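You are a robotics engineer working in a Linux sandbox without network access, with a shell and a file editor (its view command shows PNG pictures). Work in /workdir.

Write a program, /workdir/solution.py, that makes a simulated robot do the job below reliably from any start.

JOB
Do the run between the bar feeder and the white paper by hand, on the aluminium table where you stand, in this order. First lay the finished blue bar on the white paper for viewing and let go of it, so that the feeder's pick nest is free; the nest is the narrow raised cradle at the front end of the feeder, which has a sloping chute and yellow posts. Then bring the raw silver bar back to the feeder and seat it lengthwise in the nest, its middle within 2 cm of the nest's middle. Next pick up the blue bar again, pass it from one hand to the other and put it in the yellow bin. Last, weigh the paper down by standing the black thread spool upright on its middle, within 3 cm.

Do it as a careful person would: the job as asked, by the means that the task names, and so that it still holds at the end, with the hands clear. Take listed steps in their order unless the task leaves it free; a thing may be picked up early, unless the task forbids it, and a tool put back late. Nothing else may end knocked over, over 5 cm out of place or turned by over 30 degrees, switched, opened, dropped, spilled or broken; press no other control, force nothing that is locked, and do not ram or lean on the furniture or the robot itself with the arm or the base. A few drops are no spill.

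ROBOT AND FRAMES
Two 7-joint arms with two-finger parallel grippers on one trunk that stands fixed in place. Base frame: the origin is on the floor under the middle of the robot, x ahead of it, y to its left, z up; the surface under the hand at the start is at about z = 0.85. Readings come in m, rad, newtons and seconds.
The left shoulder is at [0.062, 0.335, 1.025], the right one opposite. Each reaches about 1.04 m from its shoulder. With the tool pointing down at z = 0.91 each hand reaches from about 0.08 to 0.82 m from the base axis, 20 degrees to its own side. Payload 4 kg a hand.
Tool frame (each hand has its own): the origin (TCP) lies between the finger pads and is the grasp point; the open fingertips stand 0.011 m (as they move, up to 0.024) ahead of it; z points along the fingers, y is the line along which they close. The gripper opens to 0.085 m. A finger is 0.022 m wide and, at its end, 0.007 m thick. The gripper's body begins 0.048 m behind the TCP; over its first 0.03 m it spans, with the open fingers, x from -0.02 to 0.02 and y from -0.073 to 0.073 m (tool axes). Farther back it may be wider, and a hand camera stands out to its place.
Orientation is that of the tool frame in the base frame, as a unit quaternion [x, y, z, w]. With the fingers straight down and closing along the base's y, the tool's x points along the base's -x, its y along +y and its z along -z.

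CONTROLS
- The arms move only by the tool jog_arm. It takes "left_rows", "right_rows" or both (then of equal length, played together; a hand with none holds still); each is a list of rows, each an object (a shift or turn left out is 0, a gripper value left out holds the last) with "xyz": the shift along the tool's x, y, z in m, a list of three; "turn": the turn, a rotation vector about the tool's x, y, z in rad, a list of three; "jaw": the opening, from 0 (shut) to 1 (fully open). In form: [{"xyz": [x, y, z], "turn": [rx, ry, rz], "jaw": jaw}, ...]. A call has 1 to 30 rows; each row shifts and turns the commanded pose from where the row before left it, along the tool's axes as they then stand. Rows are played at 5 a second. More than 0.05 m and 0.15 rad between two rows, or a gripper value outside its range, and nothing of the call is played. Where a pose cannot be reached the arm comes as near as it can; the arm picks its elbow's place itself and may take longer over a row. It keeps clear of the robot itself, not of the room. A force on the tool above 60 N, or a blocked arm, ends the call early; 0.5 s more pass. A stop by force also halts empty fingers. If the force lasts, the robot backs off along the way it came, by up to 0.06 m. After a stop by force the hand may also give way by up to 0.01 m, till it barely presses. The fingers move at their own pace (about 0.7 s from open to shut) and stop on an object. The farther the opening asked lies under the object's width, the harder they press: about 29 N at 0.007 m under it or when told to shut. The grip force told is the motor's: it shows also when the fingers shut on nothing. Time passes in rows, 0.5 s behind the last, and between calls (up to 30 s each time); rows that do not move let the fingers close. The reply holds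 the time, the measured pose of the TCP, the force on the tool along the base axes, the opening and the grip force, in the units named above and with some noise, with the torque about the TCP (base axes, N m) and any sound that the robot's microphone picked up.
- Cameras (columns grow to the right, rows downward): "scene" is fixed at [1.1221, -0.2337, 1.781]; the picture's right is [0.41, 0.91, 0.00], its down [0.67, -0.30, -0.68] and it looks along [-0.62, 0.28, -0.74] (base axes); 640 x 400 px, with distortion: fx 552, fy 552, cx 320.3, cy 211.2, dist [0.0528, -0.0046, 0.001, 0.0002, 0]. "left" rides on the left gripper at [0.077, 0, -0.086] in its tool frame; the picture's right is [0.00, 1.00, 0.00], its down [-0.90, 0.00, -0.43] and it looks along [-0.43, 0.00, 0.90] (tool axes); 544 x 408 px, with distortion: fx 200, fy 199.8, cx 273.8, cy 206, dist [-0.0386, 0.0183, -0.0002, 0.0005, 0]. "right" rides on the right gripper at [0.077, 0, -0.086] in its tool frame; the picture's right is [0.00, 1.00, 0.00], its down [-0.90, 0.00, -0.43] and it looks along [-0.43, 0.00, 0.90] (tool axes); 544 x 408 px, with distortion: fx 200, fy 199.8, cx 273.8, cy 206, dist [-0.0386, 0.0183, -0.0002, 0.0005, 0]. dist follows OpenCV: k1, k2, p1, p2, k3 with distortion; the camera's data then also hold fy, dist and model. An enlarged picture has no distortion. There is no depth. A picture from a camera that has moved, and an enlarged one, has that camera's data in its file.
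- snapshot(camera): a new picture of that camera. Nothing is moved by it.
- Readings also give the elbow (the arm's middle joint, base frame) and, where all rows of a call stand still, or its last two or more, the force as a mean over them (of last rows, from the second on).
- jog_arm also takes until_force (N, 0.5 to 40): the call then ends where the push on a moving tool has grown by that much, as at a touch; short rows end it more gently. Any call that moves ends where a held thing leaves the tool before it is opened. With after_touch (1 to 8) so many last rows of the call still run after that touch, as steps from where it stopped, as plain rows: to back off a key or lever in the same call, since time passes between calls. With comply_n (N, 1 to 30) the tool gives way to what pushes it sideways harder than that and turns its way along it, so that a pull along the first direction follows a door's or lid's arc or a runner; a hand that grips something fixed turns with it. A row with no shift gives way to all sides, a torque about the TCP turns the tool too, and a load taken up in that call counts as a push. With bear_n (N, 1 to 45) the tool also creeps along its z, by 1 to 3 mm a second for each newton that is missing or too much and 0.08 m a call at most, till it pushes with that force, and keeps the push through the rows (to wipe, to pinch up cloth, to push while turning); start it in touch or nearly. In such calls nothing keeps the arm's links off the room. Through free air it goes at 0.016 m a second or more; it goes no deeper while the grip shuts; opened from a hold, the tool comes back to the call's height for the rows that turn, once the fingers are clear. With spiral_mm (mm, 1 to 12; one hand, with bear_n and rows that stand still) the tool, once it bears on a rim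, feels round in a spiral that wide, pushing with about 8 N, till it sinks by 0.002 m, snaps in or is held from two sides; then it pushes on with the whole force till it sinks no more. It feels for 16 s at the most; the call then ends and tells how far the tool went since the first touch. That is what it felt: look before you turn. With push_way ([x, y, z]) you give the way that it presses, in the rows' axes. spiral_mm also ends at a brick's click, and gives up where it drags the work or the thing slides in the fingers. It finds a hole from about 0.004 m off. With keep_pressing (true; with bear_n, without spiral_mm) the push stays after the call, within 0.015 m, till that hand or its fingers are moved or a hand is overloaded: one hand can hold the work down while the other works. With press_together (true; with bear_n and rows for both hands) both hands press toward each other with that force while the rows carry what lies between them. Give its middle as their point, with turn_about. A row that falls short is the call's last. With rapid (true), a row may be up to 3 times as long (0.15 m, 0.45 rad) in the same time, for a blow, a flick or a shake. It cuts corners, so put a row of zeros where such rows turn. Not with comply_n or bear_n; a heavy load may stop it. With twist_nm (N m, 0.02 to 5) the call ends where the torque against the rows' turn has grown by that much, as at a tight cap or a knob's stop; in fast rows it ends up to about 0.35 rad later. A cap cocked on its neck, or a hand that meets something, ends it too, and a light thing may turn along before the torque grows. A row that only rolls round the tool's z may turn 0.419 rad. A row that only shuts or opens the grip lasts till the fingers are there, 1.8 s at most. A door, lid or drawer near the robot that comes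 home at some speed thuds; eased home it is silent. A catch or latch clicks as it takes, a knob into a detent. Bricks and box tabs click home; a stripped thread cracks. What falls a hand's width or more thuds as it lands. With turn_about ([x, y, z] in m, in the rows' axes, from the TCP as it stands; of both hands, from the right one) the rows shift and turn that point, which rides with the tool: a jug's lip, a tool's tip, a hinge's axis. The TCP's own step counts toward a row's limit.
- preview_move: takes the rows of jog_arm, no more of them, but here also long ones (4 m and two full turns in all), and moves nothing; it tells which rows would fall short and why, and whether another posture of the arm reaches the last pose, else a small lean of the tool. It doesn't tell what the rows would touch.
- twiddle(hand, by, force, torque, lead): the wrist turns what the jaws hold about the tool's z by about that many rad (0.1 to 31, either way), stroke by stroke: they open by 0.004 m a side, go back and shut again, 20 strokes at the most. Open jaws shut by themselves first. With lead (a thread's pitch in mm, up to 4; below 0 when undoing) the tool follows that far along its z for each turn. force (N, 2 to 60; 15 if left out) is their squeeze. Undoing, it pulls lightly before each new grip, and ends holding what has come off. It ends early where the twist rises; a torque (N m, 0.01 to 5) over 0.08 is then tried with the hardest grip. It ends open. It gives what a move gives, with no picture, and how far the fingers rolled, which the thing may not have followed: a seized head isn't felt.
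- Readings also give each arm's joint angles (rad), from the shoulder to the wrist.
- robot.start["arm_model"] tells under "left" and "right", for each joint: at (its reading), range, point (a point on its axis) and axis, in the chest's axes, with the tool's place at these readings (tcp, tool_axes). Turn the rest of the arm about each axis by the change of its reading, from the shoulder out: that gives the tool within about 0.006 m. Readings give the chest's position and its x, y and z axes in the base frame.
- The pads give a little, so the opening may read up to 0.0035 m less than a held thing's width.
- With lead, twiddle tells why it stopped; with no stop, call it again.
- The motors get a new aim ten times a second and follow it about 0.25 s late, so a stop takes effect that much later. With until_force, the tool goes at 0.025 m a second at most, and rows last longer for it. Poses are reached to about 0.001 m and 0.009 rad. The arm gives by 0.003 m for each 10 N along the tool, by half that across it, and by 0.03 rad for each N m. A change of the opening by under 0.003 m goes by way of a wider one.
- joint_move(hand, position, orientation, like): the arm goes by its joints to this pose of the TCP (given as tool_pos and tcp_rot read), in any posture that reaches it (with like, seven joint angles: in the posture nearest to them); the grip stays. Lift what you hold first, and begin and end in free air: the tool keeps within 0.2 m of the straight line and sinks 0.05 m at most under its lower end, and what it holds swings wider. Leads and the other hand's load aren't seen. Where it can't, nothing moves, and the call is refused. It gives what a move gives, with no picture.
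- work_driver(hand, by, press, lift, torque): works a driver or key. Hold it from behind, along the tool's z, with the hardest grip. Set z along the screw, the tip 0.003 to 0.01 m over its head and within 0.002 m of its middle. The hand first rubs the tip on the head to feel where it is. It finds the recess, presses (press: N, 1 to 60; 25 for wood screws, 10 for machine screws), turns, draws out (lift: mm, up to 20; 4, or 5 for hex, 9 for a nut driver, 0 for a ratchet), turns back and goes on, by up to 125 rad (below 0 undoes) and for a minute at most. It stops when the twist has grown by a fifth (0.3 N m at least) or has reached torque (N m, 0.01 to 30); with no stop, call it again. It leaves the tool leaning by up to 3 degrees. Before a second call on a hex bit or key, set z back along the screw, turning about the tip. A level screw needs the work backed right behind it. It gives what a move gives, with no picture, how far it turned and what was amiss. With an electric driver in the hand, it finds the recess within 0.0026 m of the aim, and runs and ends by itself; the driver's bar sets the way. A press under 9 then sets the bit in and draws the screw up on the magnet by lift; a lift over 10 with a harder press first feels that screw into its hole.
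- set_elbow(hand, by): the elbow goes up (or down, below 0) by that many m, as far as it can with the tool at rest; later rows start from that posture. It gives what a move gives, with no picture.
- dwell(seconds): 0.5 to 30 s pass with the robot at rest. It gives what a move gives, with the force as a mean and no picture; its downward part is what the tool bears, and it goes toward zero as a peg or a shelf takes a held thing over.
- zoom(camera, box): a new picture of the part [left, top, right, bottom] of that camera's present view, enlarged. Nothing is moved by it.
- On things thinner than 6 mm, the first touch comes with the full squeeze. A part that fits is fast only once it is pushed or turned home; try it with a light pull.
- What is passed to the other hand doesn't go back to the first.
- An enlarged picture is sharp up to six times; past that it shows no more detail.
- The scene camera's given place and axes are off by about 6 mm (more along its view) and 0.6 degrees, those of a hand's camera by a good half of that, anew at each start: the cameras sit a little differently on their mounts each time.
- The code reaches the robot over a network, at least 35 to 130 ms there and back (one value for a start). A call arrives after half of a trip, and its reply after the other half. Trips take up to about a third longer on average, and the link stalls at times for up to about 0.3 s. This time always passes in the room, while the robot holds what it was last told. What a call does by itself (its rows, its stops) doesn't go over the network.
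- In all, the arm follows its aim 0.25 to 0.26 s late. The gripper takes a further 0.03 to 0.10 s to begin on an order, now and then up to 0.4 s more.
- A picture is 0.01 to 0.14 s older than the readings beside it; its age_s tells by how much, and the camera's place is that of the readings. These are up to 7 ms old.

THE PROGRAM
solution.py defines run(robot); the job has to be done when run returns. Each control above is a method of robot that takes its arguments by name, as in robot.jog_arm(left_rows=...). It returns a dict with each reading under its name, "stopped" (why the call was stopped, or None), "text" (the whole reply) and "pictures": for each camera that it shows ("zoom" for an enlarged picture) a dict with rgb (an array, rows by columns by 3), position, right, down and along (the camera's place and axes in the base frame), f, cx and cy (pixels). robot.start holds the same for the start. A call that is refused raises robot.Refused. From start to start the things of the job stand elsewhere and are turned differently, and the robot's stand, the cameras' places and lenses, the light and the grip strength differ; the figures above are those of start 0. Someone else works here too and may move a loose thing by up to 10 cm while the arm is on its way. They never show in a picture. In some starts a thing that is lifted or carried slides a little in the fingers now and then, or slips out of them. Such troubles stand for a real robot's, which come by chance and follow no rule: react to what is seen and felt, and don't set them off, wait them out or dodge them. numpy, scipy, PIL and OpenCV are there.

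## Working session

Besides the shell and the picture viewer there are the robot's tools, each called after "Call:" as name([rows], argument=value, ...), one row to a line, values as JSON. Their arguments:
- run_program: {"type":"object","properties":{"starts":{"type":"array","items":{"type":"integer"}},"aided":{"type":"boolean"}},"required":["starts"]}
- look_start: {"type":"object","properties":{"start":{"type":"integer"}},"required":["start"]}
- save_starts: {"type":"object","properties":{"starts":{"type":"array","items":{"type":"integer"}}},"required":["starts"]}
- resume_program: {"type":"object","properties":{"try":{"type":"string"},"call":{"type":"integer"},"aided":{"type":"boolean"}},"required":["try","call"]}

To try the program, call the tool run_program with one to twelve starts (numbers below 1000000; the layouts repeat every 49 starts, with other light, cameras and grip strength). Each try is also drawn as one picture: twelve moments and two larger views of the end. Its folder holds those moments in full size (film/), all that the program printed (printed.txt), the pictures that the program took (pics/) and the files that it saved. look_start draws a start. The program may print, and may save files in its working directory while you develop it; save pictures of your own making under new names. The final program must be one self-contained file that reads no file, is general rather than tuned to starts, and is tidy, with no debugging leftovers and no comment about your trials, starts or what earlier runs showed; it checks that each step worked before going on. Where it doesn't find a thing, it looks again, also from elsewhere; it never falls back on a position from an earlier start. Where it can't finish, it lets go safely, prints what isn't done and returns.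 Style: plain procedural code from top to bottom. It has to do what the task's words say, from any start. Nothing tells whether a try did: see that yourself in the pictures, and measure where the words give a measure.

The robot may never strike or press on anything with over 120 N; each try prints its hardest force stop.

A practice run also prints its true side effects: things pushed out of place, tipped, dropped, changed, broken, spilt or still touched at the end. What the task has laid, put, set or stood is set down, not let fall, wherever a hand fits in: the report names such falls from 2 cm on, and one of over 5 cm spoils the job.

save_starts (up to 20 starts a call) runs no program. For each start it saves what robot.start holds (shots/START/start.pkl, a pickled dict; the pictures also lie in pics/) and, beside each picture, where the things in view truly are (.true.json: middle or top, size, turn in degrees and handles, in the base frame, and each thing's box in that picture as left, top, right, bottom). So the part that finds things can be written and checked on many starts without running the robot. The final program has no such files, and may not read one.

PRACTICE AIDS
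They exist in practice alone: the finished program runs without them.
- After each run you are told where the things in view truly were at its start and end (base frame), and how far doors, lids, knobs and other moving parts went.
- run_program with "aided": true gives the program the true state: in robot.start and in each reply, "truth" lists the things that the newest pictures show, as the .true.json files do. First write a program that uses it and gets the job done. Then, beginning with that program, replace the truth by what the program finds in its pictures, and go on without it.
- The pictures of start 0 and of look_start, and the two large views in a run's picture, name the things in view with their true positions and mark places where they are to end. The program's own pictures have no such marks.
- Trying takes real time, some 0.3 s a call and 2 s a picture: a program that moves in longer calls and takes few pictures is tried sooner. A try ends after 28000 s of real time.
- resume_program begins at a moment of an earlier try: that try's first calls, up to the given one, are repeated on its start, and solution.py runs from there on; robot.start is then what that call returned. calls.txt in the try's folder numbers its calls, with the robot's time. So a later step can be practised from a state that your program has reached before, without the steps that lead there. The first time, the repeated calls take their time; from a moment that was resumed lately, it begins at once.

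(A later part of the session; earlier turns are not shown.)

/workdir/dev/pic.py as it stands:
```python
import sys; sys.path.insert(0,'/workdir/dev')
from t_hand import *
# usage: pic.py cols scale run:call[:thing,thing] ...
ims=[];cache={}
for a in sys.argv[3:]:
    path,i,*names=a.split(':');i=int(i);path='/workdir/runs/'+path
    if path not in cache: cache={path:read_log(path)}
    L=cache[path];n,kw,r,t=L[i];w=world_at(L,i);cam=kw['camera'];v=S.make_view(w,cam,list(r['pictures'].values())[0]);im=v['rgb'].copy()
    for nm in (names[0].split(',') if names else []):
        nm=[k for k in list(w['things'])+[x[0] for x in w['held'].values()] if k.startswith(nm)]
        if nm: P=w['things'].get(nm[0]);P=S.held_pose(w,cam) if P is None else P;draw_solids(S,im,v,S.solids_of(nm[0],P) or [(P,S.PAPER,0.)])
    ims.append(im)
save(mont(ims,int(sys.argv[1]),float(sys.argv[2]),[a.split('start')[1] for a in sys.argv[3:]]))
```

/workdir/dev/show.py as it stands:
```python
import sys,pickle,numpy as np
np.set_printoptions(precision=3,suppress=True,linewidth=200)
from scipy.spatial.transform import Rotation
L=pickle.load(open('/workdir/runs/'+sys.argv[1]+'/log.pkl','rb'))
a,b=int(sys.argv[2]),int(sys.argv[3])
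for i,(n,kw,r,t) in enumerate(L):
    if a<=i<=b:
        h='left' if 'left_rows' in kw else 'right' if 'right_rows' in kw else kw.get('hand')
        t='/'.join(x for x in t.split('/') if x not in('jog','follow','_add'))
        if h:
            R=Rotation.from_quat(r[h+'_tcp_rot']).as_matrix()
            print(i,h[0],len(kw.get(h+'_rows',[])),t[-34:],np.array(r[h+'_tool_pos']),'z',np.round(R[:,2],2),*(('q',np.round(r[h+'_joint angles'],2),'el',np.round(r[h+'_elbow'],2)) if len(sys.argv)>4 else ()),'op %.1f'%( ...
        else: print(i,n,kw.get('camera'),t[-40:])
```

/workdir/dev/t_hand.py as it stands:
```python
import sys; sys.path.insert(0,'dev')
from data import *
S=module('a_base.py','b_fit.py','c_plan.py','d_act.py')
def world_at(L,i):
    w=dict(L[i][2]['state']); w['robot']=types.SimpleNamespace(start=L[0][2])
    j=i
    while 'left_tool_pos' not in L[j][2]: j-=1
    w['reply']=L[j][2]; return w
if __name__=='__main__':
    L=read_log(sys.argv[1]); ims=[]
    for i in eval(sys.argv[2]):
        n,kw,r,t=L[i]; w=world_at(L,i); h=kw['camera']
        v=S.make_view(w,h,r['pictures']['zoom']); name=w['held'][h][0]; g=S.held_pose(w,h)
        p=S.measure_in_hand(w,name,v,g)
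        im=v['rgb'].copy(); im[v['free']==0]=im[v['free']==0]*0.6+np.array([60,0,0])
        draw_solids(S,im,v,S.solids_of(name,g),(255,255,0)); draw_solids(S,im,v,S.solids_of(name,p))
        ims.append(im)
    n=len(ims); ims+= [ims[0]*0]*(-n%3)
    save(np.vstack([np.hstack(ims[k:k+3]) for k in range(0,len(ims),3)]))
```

```bash
cd /workdir && awk '$1>=183 && $1<=214' runs/010_start22/events.txt | cut -c1-120; awk '$1>=187 && $1<=214' runs/010_start24/events.txt | cut -c1-120; cd dev; python3 show.py 010_start22 197 211 | grep creep | cut -c1-140; OMP_NUM_THREADS=1 python3 pic.py 3 0.8 010_start22:$(awk '$1>=195 && /in hand/{print $1; exit}' ../runs/010_start22/events.txt):raw,feeder 010_start22:213:raw,feeder  010_start24:$(awk '$1>=197 && /in hand/{print $1; exit}' ../runs/010_start24/events.txt):raw,feeder
```

```text
183 measure raw bar x2 err [ 0 -1  0] sc 0.53
183 pick raw bar for nest: p-38 a-8.0 h8.6 op 52 in [0. 0. 1.] out [0. 0. 1.]
186 measure raw bar x1 err [1 0 0] sc 0.60
191 in hand raw bar err [-1  0  0] sc 0.48 moved [-2. -2.] -2 deg
193 in hand raw bar err [1 1 1] sc 0.53 moved [2. 0.] 4 deg
195 in hand raw bar err [0 1 1] sc 0.54 moved [-1.  0.] -2 deg
199 STOP row 14 (left hand) touch
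199 put raw bar nest True 15.0 [-0.2, -0.2, -0.5]
202 in hand raw bar err [1 1 1] sc 0.52 moved [ 1. -0.] 1 deg
204 STOP row 13 (left hand) touch
204 put raw bar nest True 15.2 [-0.2, -0.8, -0.2]
207 in hand raw bar err [0 1 1] sc 0.54 moved [-1.  0.] -1 deg
210 STOP row 4 (left hand) touch
210 put raw bar nest True 6.1 [-0.1, -1.4, -1.7]
213 measure raw bar x1 err [ 0 -1  0] sc 0.57
213 Done: seat the raw bar in the nest.
187 measure raw bar x2 err [0 0 0] sc 0.56
187 pick raw bar for nest: p-38 a-8.0 h8.6 op 52 in [0. 0. 1.] out [0. 0. 1.]
191 measure raw bar x1 err [0 0 0] sc 0.59
196 in hand raw bar err [0 0 0] sc 0.50 moved [ 1. -1.] 1 deg
198 in hand raw bar err [0 0 1] sc 0.52 moved [-0. -0.] 1 deg
202 STOP row 13 (left hand) touch
202 put raw bar nest True 16.8 [-0.1, -0.8, -1.4]
205 in hand raw bar err [0 0 0] sc 0.55 moved [-0.  0.] 1 deg
210 STOP row 6 (left hand) touch
210 put raw bar nest True 3.6 [-0.1, 0.1, -1.6]
213 measure raw bar x1 err [-1  0  0] sc 0.63
213 Done: seat the raw bar in the nest.
199 l 16 seat_raw_bar/bring/put/creep [0.754 0.216 0.956] z [ 0.61  0.43 -0.67] op 24.7 F [-0. -0. -0.] STOP
200 l 9 t_raw_bar/bring/put/withdraw/creep [0.753 0.197 0.98 ] z [ 0.61  0.43 -0.66] op 24.7 F [-0. -0. -2.] 
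204 l 16 seat_raw_bar/bring/put/creep [0.748 0.216 0.956] z [ 0.62  0.42 -0.66] op 24.7 F [-0. -1. -0.] STOP
205 l 8 t_raw_bar/bring/put/withdraw/creep [0.748 0.198 0.98 ] z [ 0.63  0.42 -0.65] op 24.7 F [ 0.  0. -1.] 
209 l 16 seat_raw_bar/bring/put/creep [0.748 0.224 0.951] z [ 0.62  0.42 -0.66] op 24.7 F [ 0. -3. -1.] 
210 l 27 seat_raw_bar/bring/put/creep [0.748 0.224 0.951] z [ 0.62  0.43 -0.66] op 24.7 F [-0. -1. -2.] STOP
```

View /workdir/dev/v.png

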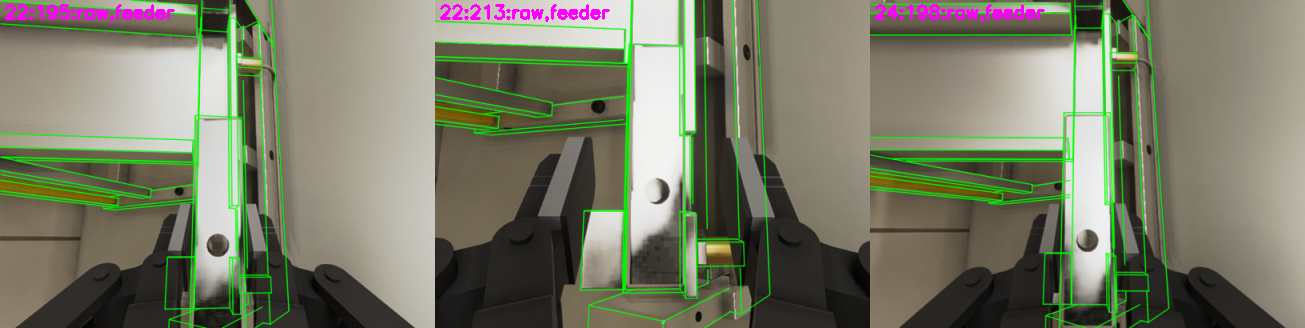

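```bash
cd /workdir; ls; cat build.sh; wc -l src/*; cat src/a_base.py
```

```text
build.sh
dev
pics
runs
shots
solution.py
src
start0
#!/bin/sh
cd /workdir
cat src/a_base.py src/b_fit.py src/c_plan.py src/d_act.py > solution.py
[ "$1" = clean ] || cat dev/logger.py >> solution.py
python3 -m pyflakes solution.py 2>/dev/null; python3 -c "import ast;ast.parse(open('solution.py').read())"; wc -l solution.py
  445 src/a_base.py
  461 src/b_fit.py
  253 src/c_plan.py
  416 src/d_act.py
 1575 total
"""Blue bar to the paper, raw bar into the nest, blue bar by handover to the bin, spool on the paper.

Poses are 4 x 4 matrices in the base frame. Shapes are written in millimetres and used in metres.
A solid is (pose, half sizes, corner radius); the hand is a set of balls.
"""
import heapq
import itertools

import cv2
import numpy as np
from scipy.optimize import least_squares
from scipy.spatial.transform import Rotation

MM = 0.001
TABLE = 0.85
UP = np.array([0.0, 0.0, 1.0])
DOWN = np.diag([1.0, -1.0, -1.0])
FULL_OPENING = 0.085
PINCH = np.array([0.0, 0.0, 0.014])  # where the fingertips hold a bar, in the tool frame
WRIST_BACK, UPPER_ARM, FOREARM, ARM_RADIUS = 0.3095, 0.4208, 0.3143, 0.07
OTHER = {"left": "right", "right": "left"}
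SHOULDER = {"left": np.array([0.062, 0.335, 1.025]), "right": np.array([0.062, -0.335, 1.025])}

BARS = ("blue bar", "raw bar")
BAR, CHAMFER = np.array([52.5, 12.5, 12.5]) * MM, 1.7 * MM
PAPER = np.array([108.0, 139.7, 0.0]) * MM
SPOOL_RADIUS = {"black spool": 35.5 * MM, "white spool": 28.5 * MM}
SPOOL_HEIGHT = 90 * MM
BIN_FLOOR, BIN_DEPTH = 4 * MM, 121 * MM
NEST_HEIGHT = 76 * MM
NEST_SLOPE = np.radians(38)

# For each thing to be carried: its width, the openings to take and to leave it with, and how far over it to wait.
WIDTH = {"blue bar": 0.025, "raw bar": 0.025, "black spool": 0.071}
OPENINGS = {"blue bar": (0.033, 0.041, 0.052), "raw bar": (0.033, 0.041, 0.052), "black spool": (FULL_OPENING,)}
RELEASE = {"blue bar": 0.04, "raw bar": 0.04, "black spool": FULL_OPENING}
HOVER = {"blue bar": 0.05, "raw bar": 0.05, "black spool": 0.075}
LIFT = 0.045

# Feeder parts as (x0, x1, y0, y1, z0, z1) from the middle of a seated bar; x runs along the nest.
FEEDER_LEVEL = {
    "end stop": (-65, -54.5, -19.5, 16, -76, 24.5),
    "beam": (-65, 195, -25, 22, -76, -35),
    "web": (-54, 195, -8, 18, -35, -20),
    "near rail": (35, 51, 22, 228, -76, -58),
    "far rail": (185, 201, 22, 228, -76, -58),
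    "near strut": (43, 53, 133, 149, -58, 112),
    "near post": (37, 47, 196, 216, -58, 125),
    "far post": (189, 199, 196, 216, -58, 125),
    "near post head": (37, 47, 188, 226, 125, 184),
    "far post head": (189, 199, 188, 226, 125, 184),
    "cover": (196, 480, -25, 44, -76, 40.5),
    "room wall": (-900, 900, 311, 400, -900, 900),
    "side desk": (-300, 900, -1500, -940, -900, 250),
}
FEEDER_HULL = (-80, 480, -55, 240, -76, 130)
TABLE_TOP = (-450, 500, -890, 311, -76, 400)
# The same for the parts that follow the slope: y runs up the chute, z stands out of it.
FEEDER_SLOPED = {
    "floor": (-54, 195, -17.7, 12.7, -19, -12.7),
    "flap": (-54, -19.4, 13, 33, -17, -12.9),
    "near lip": (-54, -19.4, -17.6, -12.6, -12.7, 3.6),
    "far lip": (17, 180, -17.6, -12.6, -12.7, 3.6),
    "ram": (180, 196, -12, 12, -12, 11),
    "chute": (53.5, 182.5, 13, 252, -19, -12.7),
    "near chute wall": (53.5, 63, 16, 252, -12.7, 10.8),
    "far chute wall": (173, 182.5, 16, 252, -12.7, 10.8),
    "near sensor": (-41.5, -31.5, -39, -17.6, -7.5, 2.5),
    "far sensor": (132, 142, -39, -17.6, -7.5, 2.5),
}
# The bin, from the middle of its base; its low front is at +x.
BIN_PARTS = {
    "back": (-117.5, -110, -75, 75, 0, 125),
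    "back lip": (-117.5, -101, -75, 75, 105, 125),
    "front": (109, 116, -75, 75, 0, 80),
    "one corner": (112, 117.5, 61, 75, 0, 125),
    "other corner": (112, 117.5, -75, -61, 0, 125),
    "one side": (-117.5, 117.5, 71, 75, 0, 125),
    "other side": (-117.5, 117.5, -75, -71, 0, 125),
    "one foot": (-117.5, 117.5, 68.5, 75, 0, 70),
    "other foot": (-117.5, 117.5, -75, -68.5, 0, 70),
}
# A hand as an obstacle to the other, in its tool frame.
HAND_PARTS = {
    "fingers": (-11.5, 11.5, -42, 42, -25, 24),
    "links": (-20, 20, -73, 73, -100, -18),
    "body": (-46, 46, -46, 46, -350, -55),
    "camera": (-56, 101, -48, 48, -165, -72),
}
PALM = (-19, 19, -40, 40, -100, -53)


class Trouble(Exception):
    """Something didn't go as planned; the step may be tried again."""


# ---------------------------------------------------------------- geometry

def make_pose(position=(0.0, 0.0, 0.0), rotation=None):
    position = np.asarray(position, float)
    rotation = np.eye(3) if rotation is None else rotation
    pose = np.zeros(np.broadcast_shapes(position.shape[:-1], rotation.shape[:-2]) + (4, 4))
    pose[..., :3, :3], pose[..., :3, 3], pose[..., 3, 3] = rotation, position, 1.0
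    return pose


def turn(vector):
    return Rotation.from_rotvec(np.reshape(vector, (-1, 3))).as_matrix().reshape(np.shape(vector) + (3,))


def turn_vector(rotation):
    return Rotation.from_matrix(rotation).as_rotvec()


def about(axis, angle):
    return turn(np.multiply.outer(angle, np.eye(3)["xyz".index(axis)]))


def unit(vector):
    return vector / np.maximum(np.linalg.norm(vector, axis=-1, keepdims=True), 1e-12)


def wrap(angle):
    return (angle + np.pi) % (2 * np.pi) - np.pi


def grid(*values):
    return [axis.ravel().astype(float) for axis in np.meshgrid(*values, indexing="ij")]


def flat_pose(x, y, z, yaw):
    return make_pose(np.stack(np.broadcast_arrays(x, y, z), -1), about("z", yaw))


def yaw_of(pose):
    return np.arctan2(pose[..., 1, 0], pose[..., 0, 0])


def shifted(pose, shift):
    pose = pose.copy()
    pose[..., :3, 3] += shift
    return pose


def apply(pose, points):
    return points @ np.swapaxes(pose[..., :3, :3], -1, -2) + pose[..., None, :3, 3]


def corners(half):
    return np.array(list(itertools.product((-1, 1), repeat=3))) * half


def ring(radius, height, count=24):
    angle = np.arange(count) * 2 * np.pi / count
    return np.column_stack([radius * np.cos(angle), radius * np.sin(angle), np.full(count, height)])


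def part_solids(pose, parts):
    limits = [np.reshape(part, (3, 2)) * MM for part in parts]
    return [(pose @ make_pose(box.mean(1)), (box[:, 1] - box[:, 0]) / 2, 0.0) for box in limits]


def seat_of(feeder):
    return feeder @ make_pose(rotation=about("x", NEST_SLOPE))


def resting_height(name):
    return SPOOL_HEIGHT / 2 if name in SPOOL_RADIUS else BAR[2]


def solids_of(name, pose):
    if name == "feeder":
        return part_solids(pose, FEEDER_LEVEL.values()) + part_solids(seat_of(pose), FEEDER_SLOPED.values())
    if name == "bin":
        return part_solids(pose, BIN_PARTS.values())
    if name in SPOOL_RADIUS:
        thread = (pose @ make_pose([0, 0, -5 * MM]), np.array([0, 0, SPOOL_HEIGHT / 2 - 5 * MM]), SPOOL_RADIUS[name])
        return [thread, (pose, np.array([0, 0, SPOOL_HEIGHT / 2]), 14 * MM)]
    return [] if name == "paper" else [(pose, BAR, 0.0)]


TABLE_SOLID = (make_pose([1.0, 0.0, TABLE - 0.5]), np.array([2.0, 2.0, 0.5]), 0.0)


def obstacles(world, without=None):
    """The solids of all that stands on the table."""
    return [solid for name, pose in world["things"].items() if name != without for solid in solids_of(name, pose)]


def over_table(world, points, margin):
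    pose, half, _ = part_solids(world["things"]["feeder"], [TABLE_TOP])[0]
    return np.all(np.abs((points - pose[:3, 3]) @ pose[:3, :2]) < half[:2] - margin, -1)


def distance_to(solid, points):
    """From each of a list of points to the solid; zero or less inside it."""
    pose, half, radius = solid
    local = pose[:3, :3].T.astype(np.float32) @ (points - pose[:3, 3].astype(np.float32)).T
    x, y, z = np.maximum(np.abs(local) - half[:, None].astype(np.float32), 0)
    return np.sqrt(np.maximum(np.sqrt(x * x + y * y) - radius, 0) ** 2 + z * z)


def clearance(poses, balls, solids):
    """The least gap, up to 40 mm, between the solids and the balls carried to each of a list of poses."""
    gap = np.full(len(poses), 40 * MM)
    for first in range(0, len(poses), 300):
        points = apply(poses[first:first + 300], balls[:, :3]).reshape(-1, 3).astype(np.float32)
        middle, spread = points.mean(0, keepdims=True), np.linalg.norm(points - points.mean(0), axis=1).max()
        for solid in solids:
            if distance_to(solid, middle)[0] < spread + 0.12:
                near = (distance_to(solid, points).reshape(-1, len(balls)) - balls[:, 3]).min(1)
                gap[first:first + 300] = np.minimum(gap[first:first + 300], near)
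    return gap


def hidden(eye, points, solids, slack=1.5 * MM):
    """Which points have one of the solids between them and the eye."""
    blocked = np.zeros(len(points), bool)
    length = np.linalg.norm(points - eye, axis=1)
    for pose, half, radius in solids:
        size = half + [0.9 * radius, 0.9 * radius, 0] - 0.2 * MM
        origin = (eye - pose[:3, 3]) @ pose[:3, :3]
        way = unit(points - eye) @ pose[:3, :3] + 1e-12
        first, second = (-size - origin) / way, (size - origin) / way
        enter, leave = np.minimum(first, second).max(1), np.maximum(first, second).min(1)
        blocked |= (enter < leave) & (enter > 0) & (enter < length - slack)
    return blocked


# ---------------------------------------------------------------- the hand and the arm

def fingertip(opening):
    """How far the fingertips stand ahead of the TCP; they swing on links 57.5 mm long."""
    return np.sqrt(0.0575 ** 2 - (opening / 2 - 0.0055) ** 2) - 0.033


def hand_balls(opening):
    """The hand as rows of (x, y, z, radius) in the tool frame."""
    inner, tip = opening / 2 / MM, fingertip(opening) / MM
    driver = np.interp(inner, [0, 21, 42.5], [-62, -71, -87])
    bones = [((-7.5, -2.5, 2.5, 7.5), (inner + 3.75, tip - 3.5), (inner + 3.75, tip - 34), 7, 3.75),
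             ((-3.5, 3.5), (inner + 10, tip - 11), (inner + 10, tip - 40), 5, 4),
             ((-6, 6), (inner + 23, tip - 50), (60, driver), 5, 8),
             ((-12.5, 0, 12.5), (inner + 7, tip - 47), (13, -74), 5, 7),
             ((-8, 8), (9, -57), (9, -57), 1, 12),
             ((0,), (19, -76), (19, -95), 2, 23)]
    balls = [(x, side * y, z, radius) for xs, first, last, count, radius in bones
             for x in xs for side in (-1, 1) for y, z in np.linspace(first, last, count)]
    balls += [(0, 0, z, 39) for z in (-120, -145, -170)] + [(0, 0, z, 48) for z in range(-200, -331, -32)]
    balls += [(80, 0, -95, 21), (55, 0, -112, 9), (-38, 0, -90, 18), (-38, 0, -106, 18)]
    balls += [(57, y, -147, 16) for y in (-32, -11, 11, 32)]
    return np.array(balls) * MM


def body_balls(name):
    """A bar or spool as balls in its own frame."""
    if name in SPOOL_RADIUS:
        points = np.vstack([ring(SPOOL_RADIUS[name] - 8 * MM, z * MM, 14) for z in (-37, -17, 3, 25)])
        return np.column_stack([points, np.full(len(points), 8 * MM)])
    x, y, z = grid(np.linspace(-47.5, 47.5, 12), (-7.5, 7.5), (-7.5, 7.5))
    return np.column_stack([x, y, z, np.full(len(x), 5)]) * MM


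def swing_of(axis):
    """The shortest turn from straight down to this direction, as a rotation vector."""
    return unit(np.cross(-UP, axis)) * np.arccos(np.clip(-axis[..., 2:], -1, 1))


def wrist_of(poses):
    return poses[..., :3, 3] - WRIST_BACK * poses[..., :3, 2]


def bearing_of(hand, poses):
    way = poses[..., :3, 3] - SHOULDER[hand]
    return np.arctan2(way[..., 1], way[..., 0])


def twist_of(hand, poses):
    """The tool's roll, zero with the camera turned away from the shoulder; the last joint ends near pi."""
    level = np.swapaxes(turn(swing_of(poses[..., :3, 2])), -1, -2) @ poses[..., :3, :3]
    return wrap(yaw_of(level) - bearing_of(hand, poses))


def strain(hand, poses):
    """Zero for easy poses, growing toward the arm's limits, infinite beyond them."""
    way = wrist_of(poses) - SHOULDER[hand]
    span = np.linalg.norm(way, axis=-1, keepdims=True)
    along = np.clip((span ** 2 + UPPER_ARM ** 2 - FOREARM ** 2) / (2 * span), 0, UPPER_ARM)
    raised = unit(UP - unit(way) * unit(way)[..., 2:])
    elbow = unit(way) * along + raised * np.sqrt(UPPER_ARM ** 2 - along ** 2)
    forearm, fingers = unit(way - elbow), poses[..., :3, 2]
    bend = np.arccos(np.clip(np.sum(forearm * fingers, -1), -1, 1))
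    fold = np.sum(np.cross(unit(np.cross(UP, way)), forearm) * fingers, -1)
    load = np.stack([(span[..., 0] - 0.69) / 0.038, (0.36 - span[..., 0]) / 0.07, (bend - 1.8) / 0.2,
                     (0.5 - fold) / 0.8, (np.abs(twist_of(hand, poses)) - 1.7) / 0.9,
                     (0.2 - wrist_of(poses)[..., 0]) / 0.1, (0.25 - np.hypot(way[..., 0], way[..., 1])) / 0.08,
                     (fingers[..., 2] + 0.6) / 0.4])
    return np.where(load.max(0) > 1, np.inf, np.sum(np.maximum(load, 0) ** 2, 0))


def arm_at(world, hand, angles):
    """At these joint angles: a point on each joint's axis, these axes, and the tool's pose."""
    model = world["robot"].start["arm_model"][hand]
    points, axes = np.array(model["point"])[..., None], np.array(model["axis"])
    turns = turn(axes * (angles - model["at"])[:, None])
    links = [make_pose(world["reply"]["chest position"], np.transpose(world["reply"]["chest axes"]))]
    for joint in make_pose((points - turns @ points)[..., 0], turns):
        links.append(links[-1] @ joint)
    tool, links = links[-1] @ make_pose(model["tcp"], np.transpose(model["tool_axes"])), np.array(links[:-1])
    return (links[:, :3, :3] @ points)[..., 0] + links[:, :3, 3], (links[:, :3, :3] @ axes[..., None])[..., 0], tool


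def arm_along(world, hand, path):
    """The joint angles and the links' gap to the room along the path; the arm goes with the least joint motion."""
    angles, links = [np.array(world["reply"][hand + "_joint angles"])], []
    for pose in [*path, path[-1]]:
        points, axes, tool = arm_at(world, hand, angles[-1])
        rates = np.hstack([np.cross(axes, tool[:3, 3] - points), axes])
        error = np.r_[(pose - tool)[:3, 3], turn_vector(pose[:3, :3] @ tool[:3, :3].T)]
        angles.append(angles[-1] + rates @ np.linalg.solve(rates.T @ rates + 1e-4 * np.eye(6), error))
        links += [(points[1] + points[3]) / 2, points[3], (points[3] + points[5]) / 2]
    gaps = clearance(make_pose(links), np.array([[0, 0, 0, ARM_RADIUS]]), obstacles(world))
    return np.array(angles[:-1]), gaps.reshape(-1, 3).min(1)


def leaning_pose(position, lean, heading=0.0):
    """The tool pointing down, then leant outward along the heading, with the camera on top."""
    return make_pose(position, about("z", heading) @ about("y", -lean) @ DOWN)


def path_between(hand, first, last, step, step_turn):
    """Poses along a straight line, eased at both ends, that never roll the last joint through its end."""
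    ends = np.array([first, last])
    swing = swing_of(ends[:, :3, 2])
    roll = twist_of(hand, ends) + bearing_of(hand, ends)
    size = max(np.linalg.norm(last[:3, 3] - first[:3, 3]) / step,
               (np.linalg.norm(swing[1] - swing[0]) + abs(roll[1] - roll[0])) / step_turn)
    pace = np.r_[0.4, np.ones(int(size)), 0.4] if size > 0.8 else np.ones(1)
    share = np.cumsum(pace) / pace.sum()
    rotation = turn(swing[0] + np.outer(share, swing[1] - swing[0])) @ about("z", roll[0] + share * (roll[1] - roll[0]))
    return make_pose(first[:3, 3] + np.outer(share, last[:3, 3] - first[:3, 3]), rotation @ DOWN)


def path_through(hand, poses, step=0.04, step_turn=0.12):
    legs = [(first, last) for first, last in zip(poses, poses[1:]) if not np.allclose(first, last)] or [poses[-2:]]
    return np.concatenate([path_between(hand, first, last, step, step_turn) for first, last in legs])


def tool_pose(world, hand):
    reply = world["reply"]
    return make_pose(reply[hand + "_tool_pos"], Rotation.from_quat(reply[hand + "_tcp_rot"]).as_matrix())


def opening_of(world, hand):
    return float(np.clip(world["reply"][hand + "_opening"], 0, FULL_OPENING))


def held_pose(world, hand):
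    return tool_pose(world, hand) @ np.linalg.inv(world["held"][hand][1])


def load_balls(world, hand):
    """The hand with what it holds."""
    balls = hand_balls(opening_of(world, hand))
    if hand in world["held"]:
        name, grip = world["held"][hand]
        body = body_balls(name)
        balls = np.vstack([balls, np.column_stack([apply(np.linalg.inv(grip), body[:, :3]), body[:, 3]])])
    return balls


# ---------------------------------------------------------------- pictures

def camera_pose(world, camera):
    if camera in SHOULDER:
        return tool_pose(world, camera) @ world["mount"][camera]
    picture = world["robot"].start["pictures"][camera]
    axes = np.column_stack([picture["right"], picture["down"], picture["along"]])
    return make_pose(picture["position"], Rotation.from_matrix(axes).as_matrix())


def project(view, points):
    local = (points - view["pose"][:3, 3]) @ view["pose"][:3, :3]
    return local[..., :2] / np.maximum(local[..., 2:], 1e-3) * view["f"] + view["centre"]


def rays(view, pixels):
    flat = (np.asarray(pixels, float) - view["centre"]) / view["f"]
    return unit(np.concatenate([flat, np.ones_like(flat[..., :1])], -1) @ view["pose"][:3, :3].T)


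def at_height(view, pixels, height):
    way, eye = rays(view, pixels), view["pose"][:3, 3]
    return eye + way * (height - eye[2]) / np.minimum(way[..., 2:], -1e-3)


def make_view(world, camera, picture):
    """A picture without distortion, with the camera's pose and a mask of what the hands leave free."""
    rgb = np.ascontiguousarray(picture["rgb"], np.uint8)
    height, width = rgb.shape[:2]
    free = np.ones((height, width), np.uint8)
    if picture.get("dist") is not None:
        lens = np.array([[picture["f"], 0, picture["cx"]], [0, picture["fy"], picture["cy"]], [0, 0, 1]], float)
        ideal = lens.copy()
        ideal[1, 1] = picture["f"]
        maps = cv2.initUndistortRectifyMap(lens, np.array(picture["dist"], float), None, ideal, (width, height),
                                           cv2.CV_32FC1)
        rgb = cv2.remap(rgb, *maps, cv2.INTER_CUBIC, borderMode=cv2.BORDER_REPLICATE)
        free = cv2.remap(free, *maps, cv2.INTER_NEAREST)
    view = {"camera": camera, "rgb": rgb, "f": float(picture["f"]), "centre": np.array([picture["cx"], picture["cy"]]),
            "pose": camera_pose(world, camera), "maps": {}}
    pixels = np.stack(np.meshgrid(np.arange(1.5, width, 4), np.arange(1.5, height, 4)), -1)
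    way = rays(view, pixels).astype(np.float32)
    for hand in SHOULDER:
        balls = load_balls(world, hand)
        offset = apply(tool_pose(world, hand), balls[:, :3]) - view["pose"][:3, 3]
        span, radius = np.linalg.norm(offset, axis=1), balls[:, 3] + 2 * MM
        keep = (span > radius + 0.01) & ((hand != camera) | (balls[:, 2] > -0.08))
        covered = (way @ unit(offset[keep]).T.astype(np.float32) > np.sqrt(1 - (radius / span)[keep] ** 2)).any(-1)
        free[cv2.resize(covered.astype(np.uint8), (width, height), interpolation=cv2.INTER_NEAREST) > 0] = 0
    view["free"] = cv2.erode(free, np.ones((5, 5), np.uint8), borderValue=0)
    return view


def wide_view(world, camera):
    return make_view(world, camera, world["robot"].snapshot(camera=camera)["pictures"][camera])


def close_view(world, hand, point, radius):
    """An enlarged picture of the ball of this radius round the point."""
    lens = world["robot"].start["pictures"][hand]
    height, width = lens["rgb"].shape[:2]
    camera = {"pose": camera_pose(world, hand), "f": lens["f"], "centre": np.array([lens["cx"], lens["cy"]])}
    half = lens["f"] * radius / np.linalg.norm(point - camera["pose"][:3, 3])
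    half = np.clip(half, height / 12, height / 2) * np.array([width / height, 1])
    middle = np.clip(project(camera, point), half, np.array([width, height]) - half)
    box = [int(round(value)) for value in (*(middle - half), *(middle + half))]
    return make_view(world, hand, world["robot"].zoom(camera=hand, box=box)["pictures"]["zoom"])


def new_world(robot):
    """What the program knows: the last readings, the poses of things, which of them are measured, and the grips."""
    mount = make_pose([0.077, 0.0, -0.086], about("y", np.radians(-25.5)) @ about("z", np.pi / 2))
    return {"robot": robot, "reply": robot.start, "mount": {hand: mount for hand in SHOULDER},
            "things": {}, "measured": set(), "held": {}, "passed": False}
```

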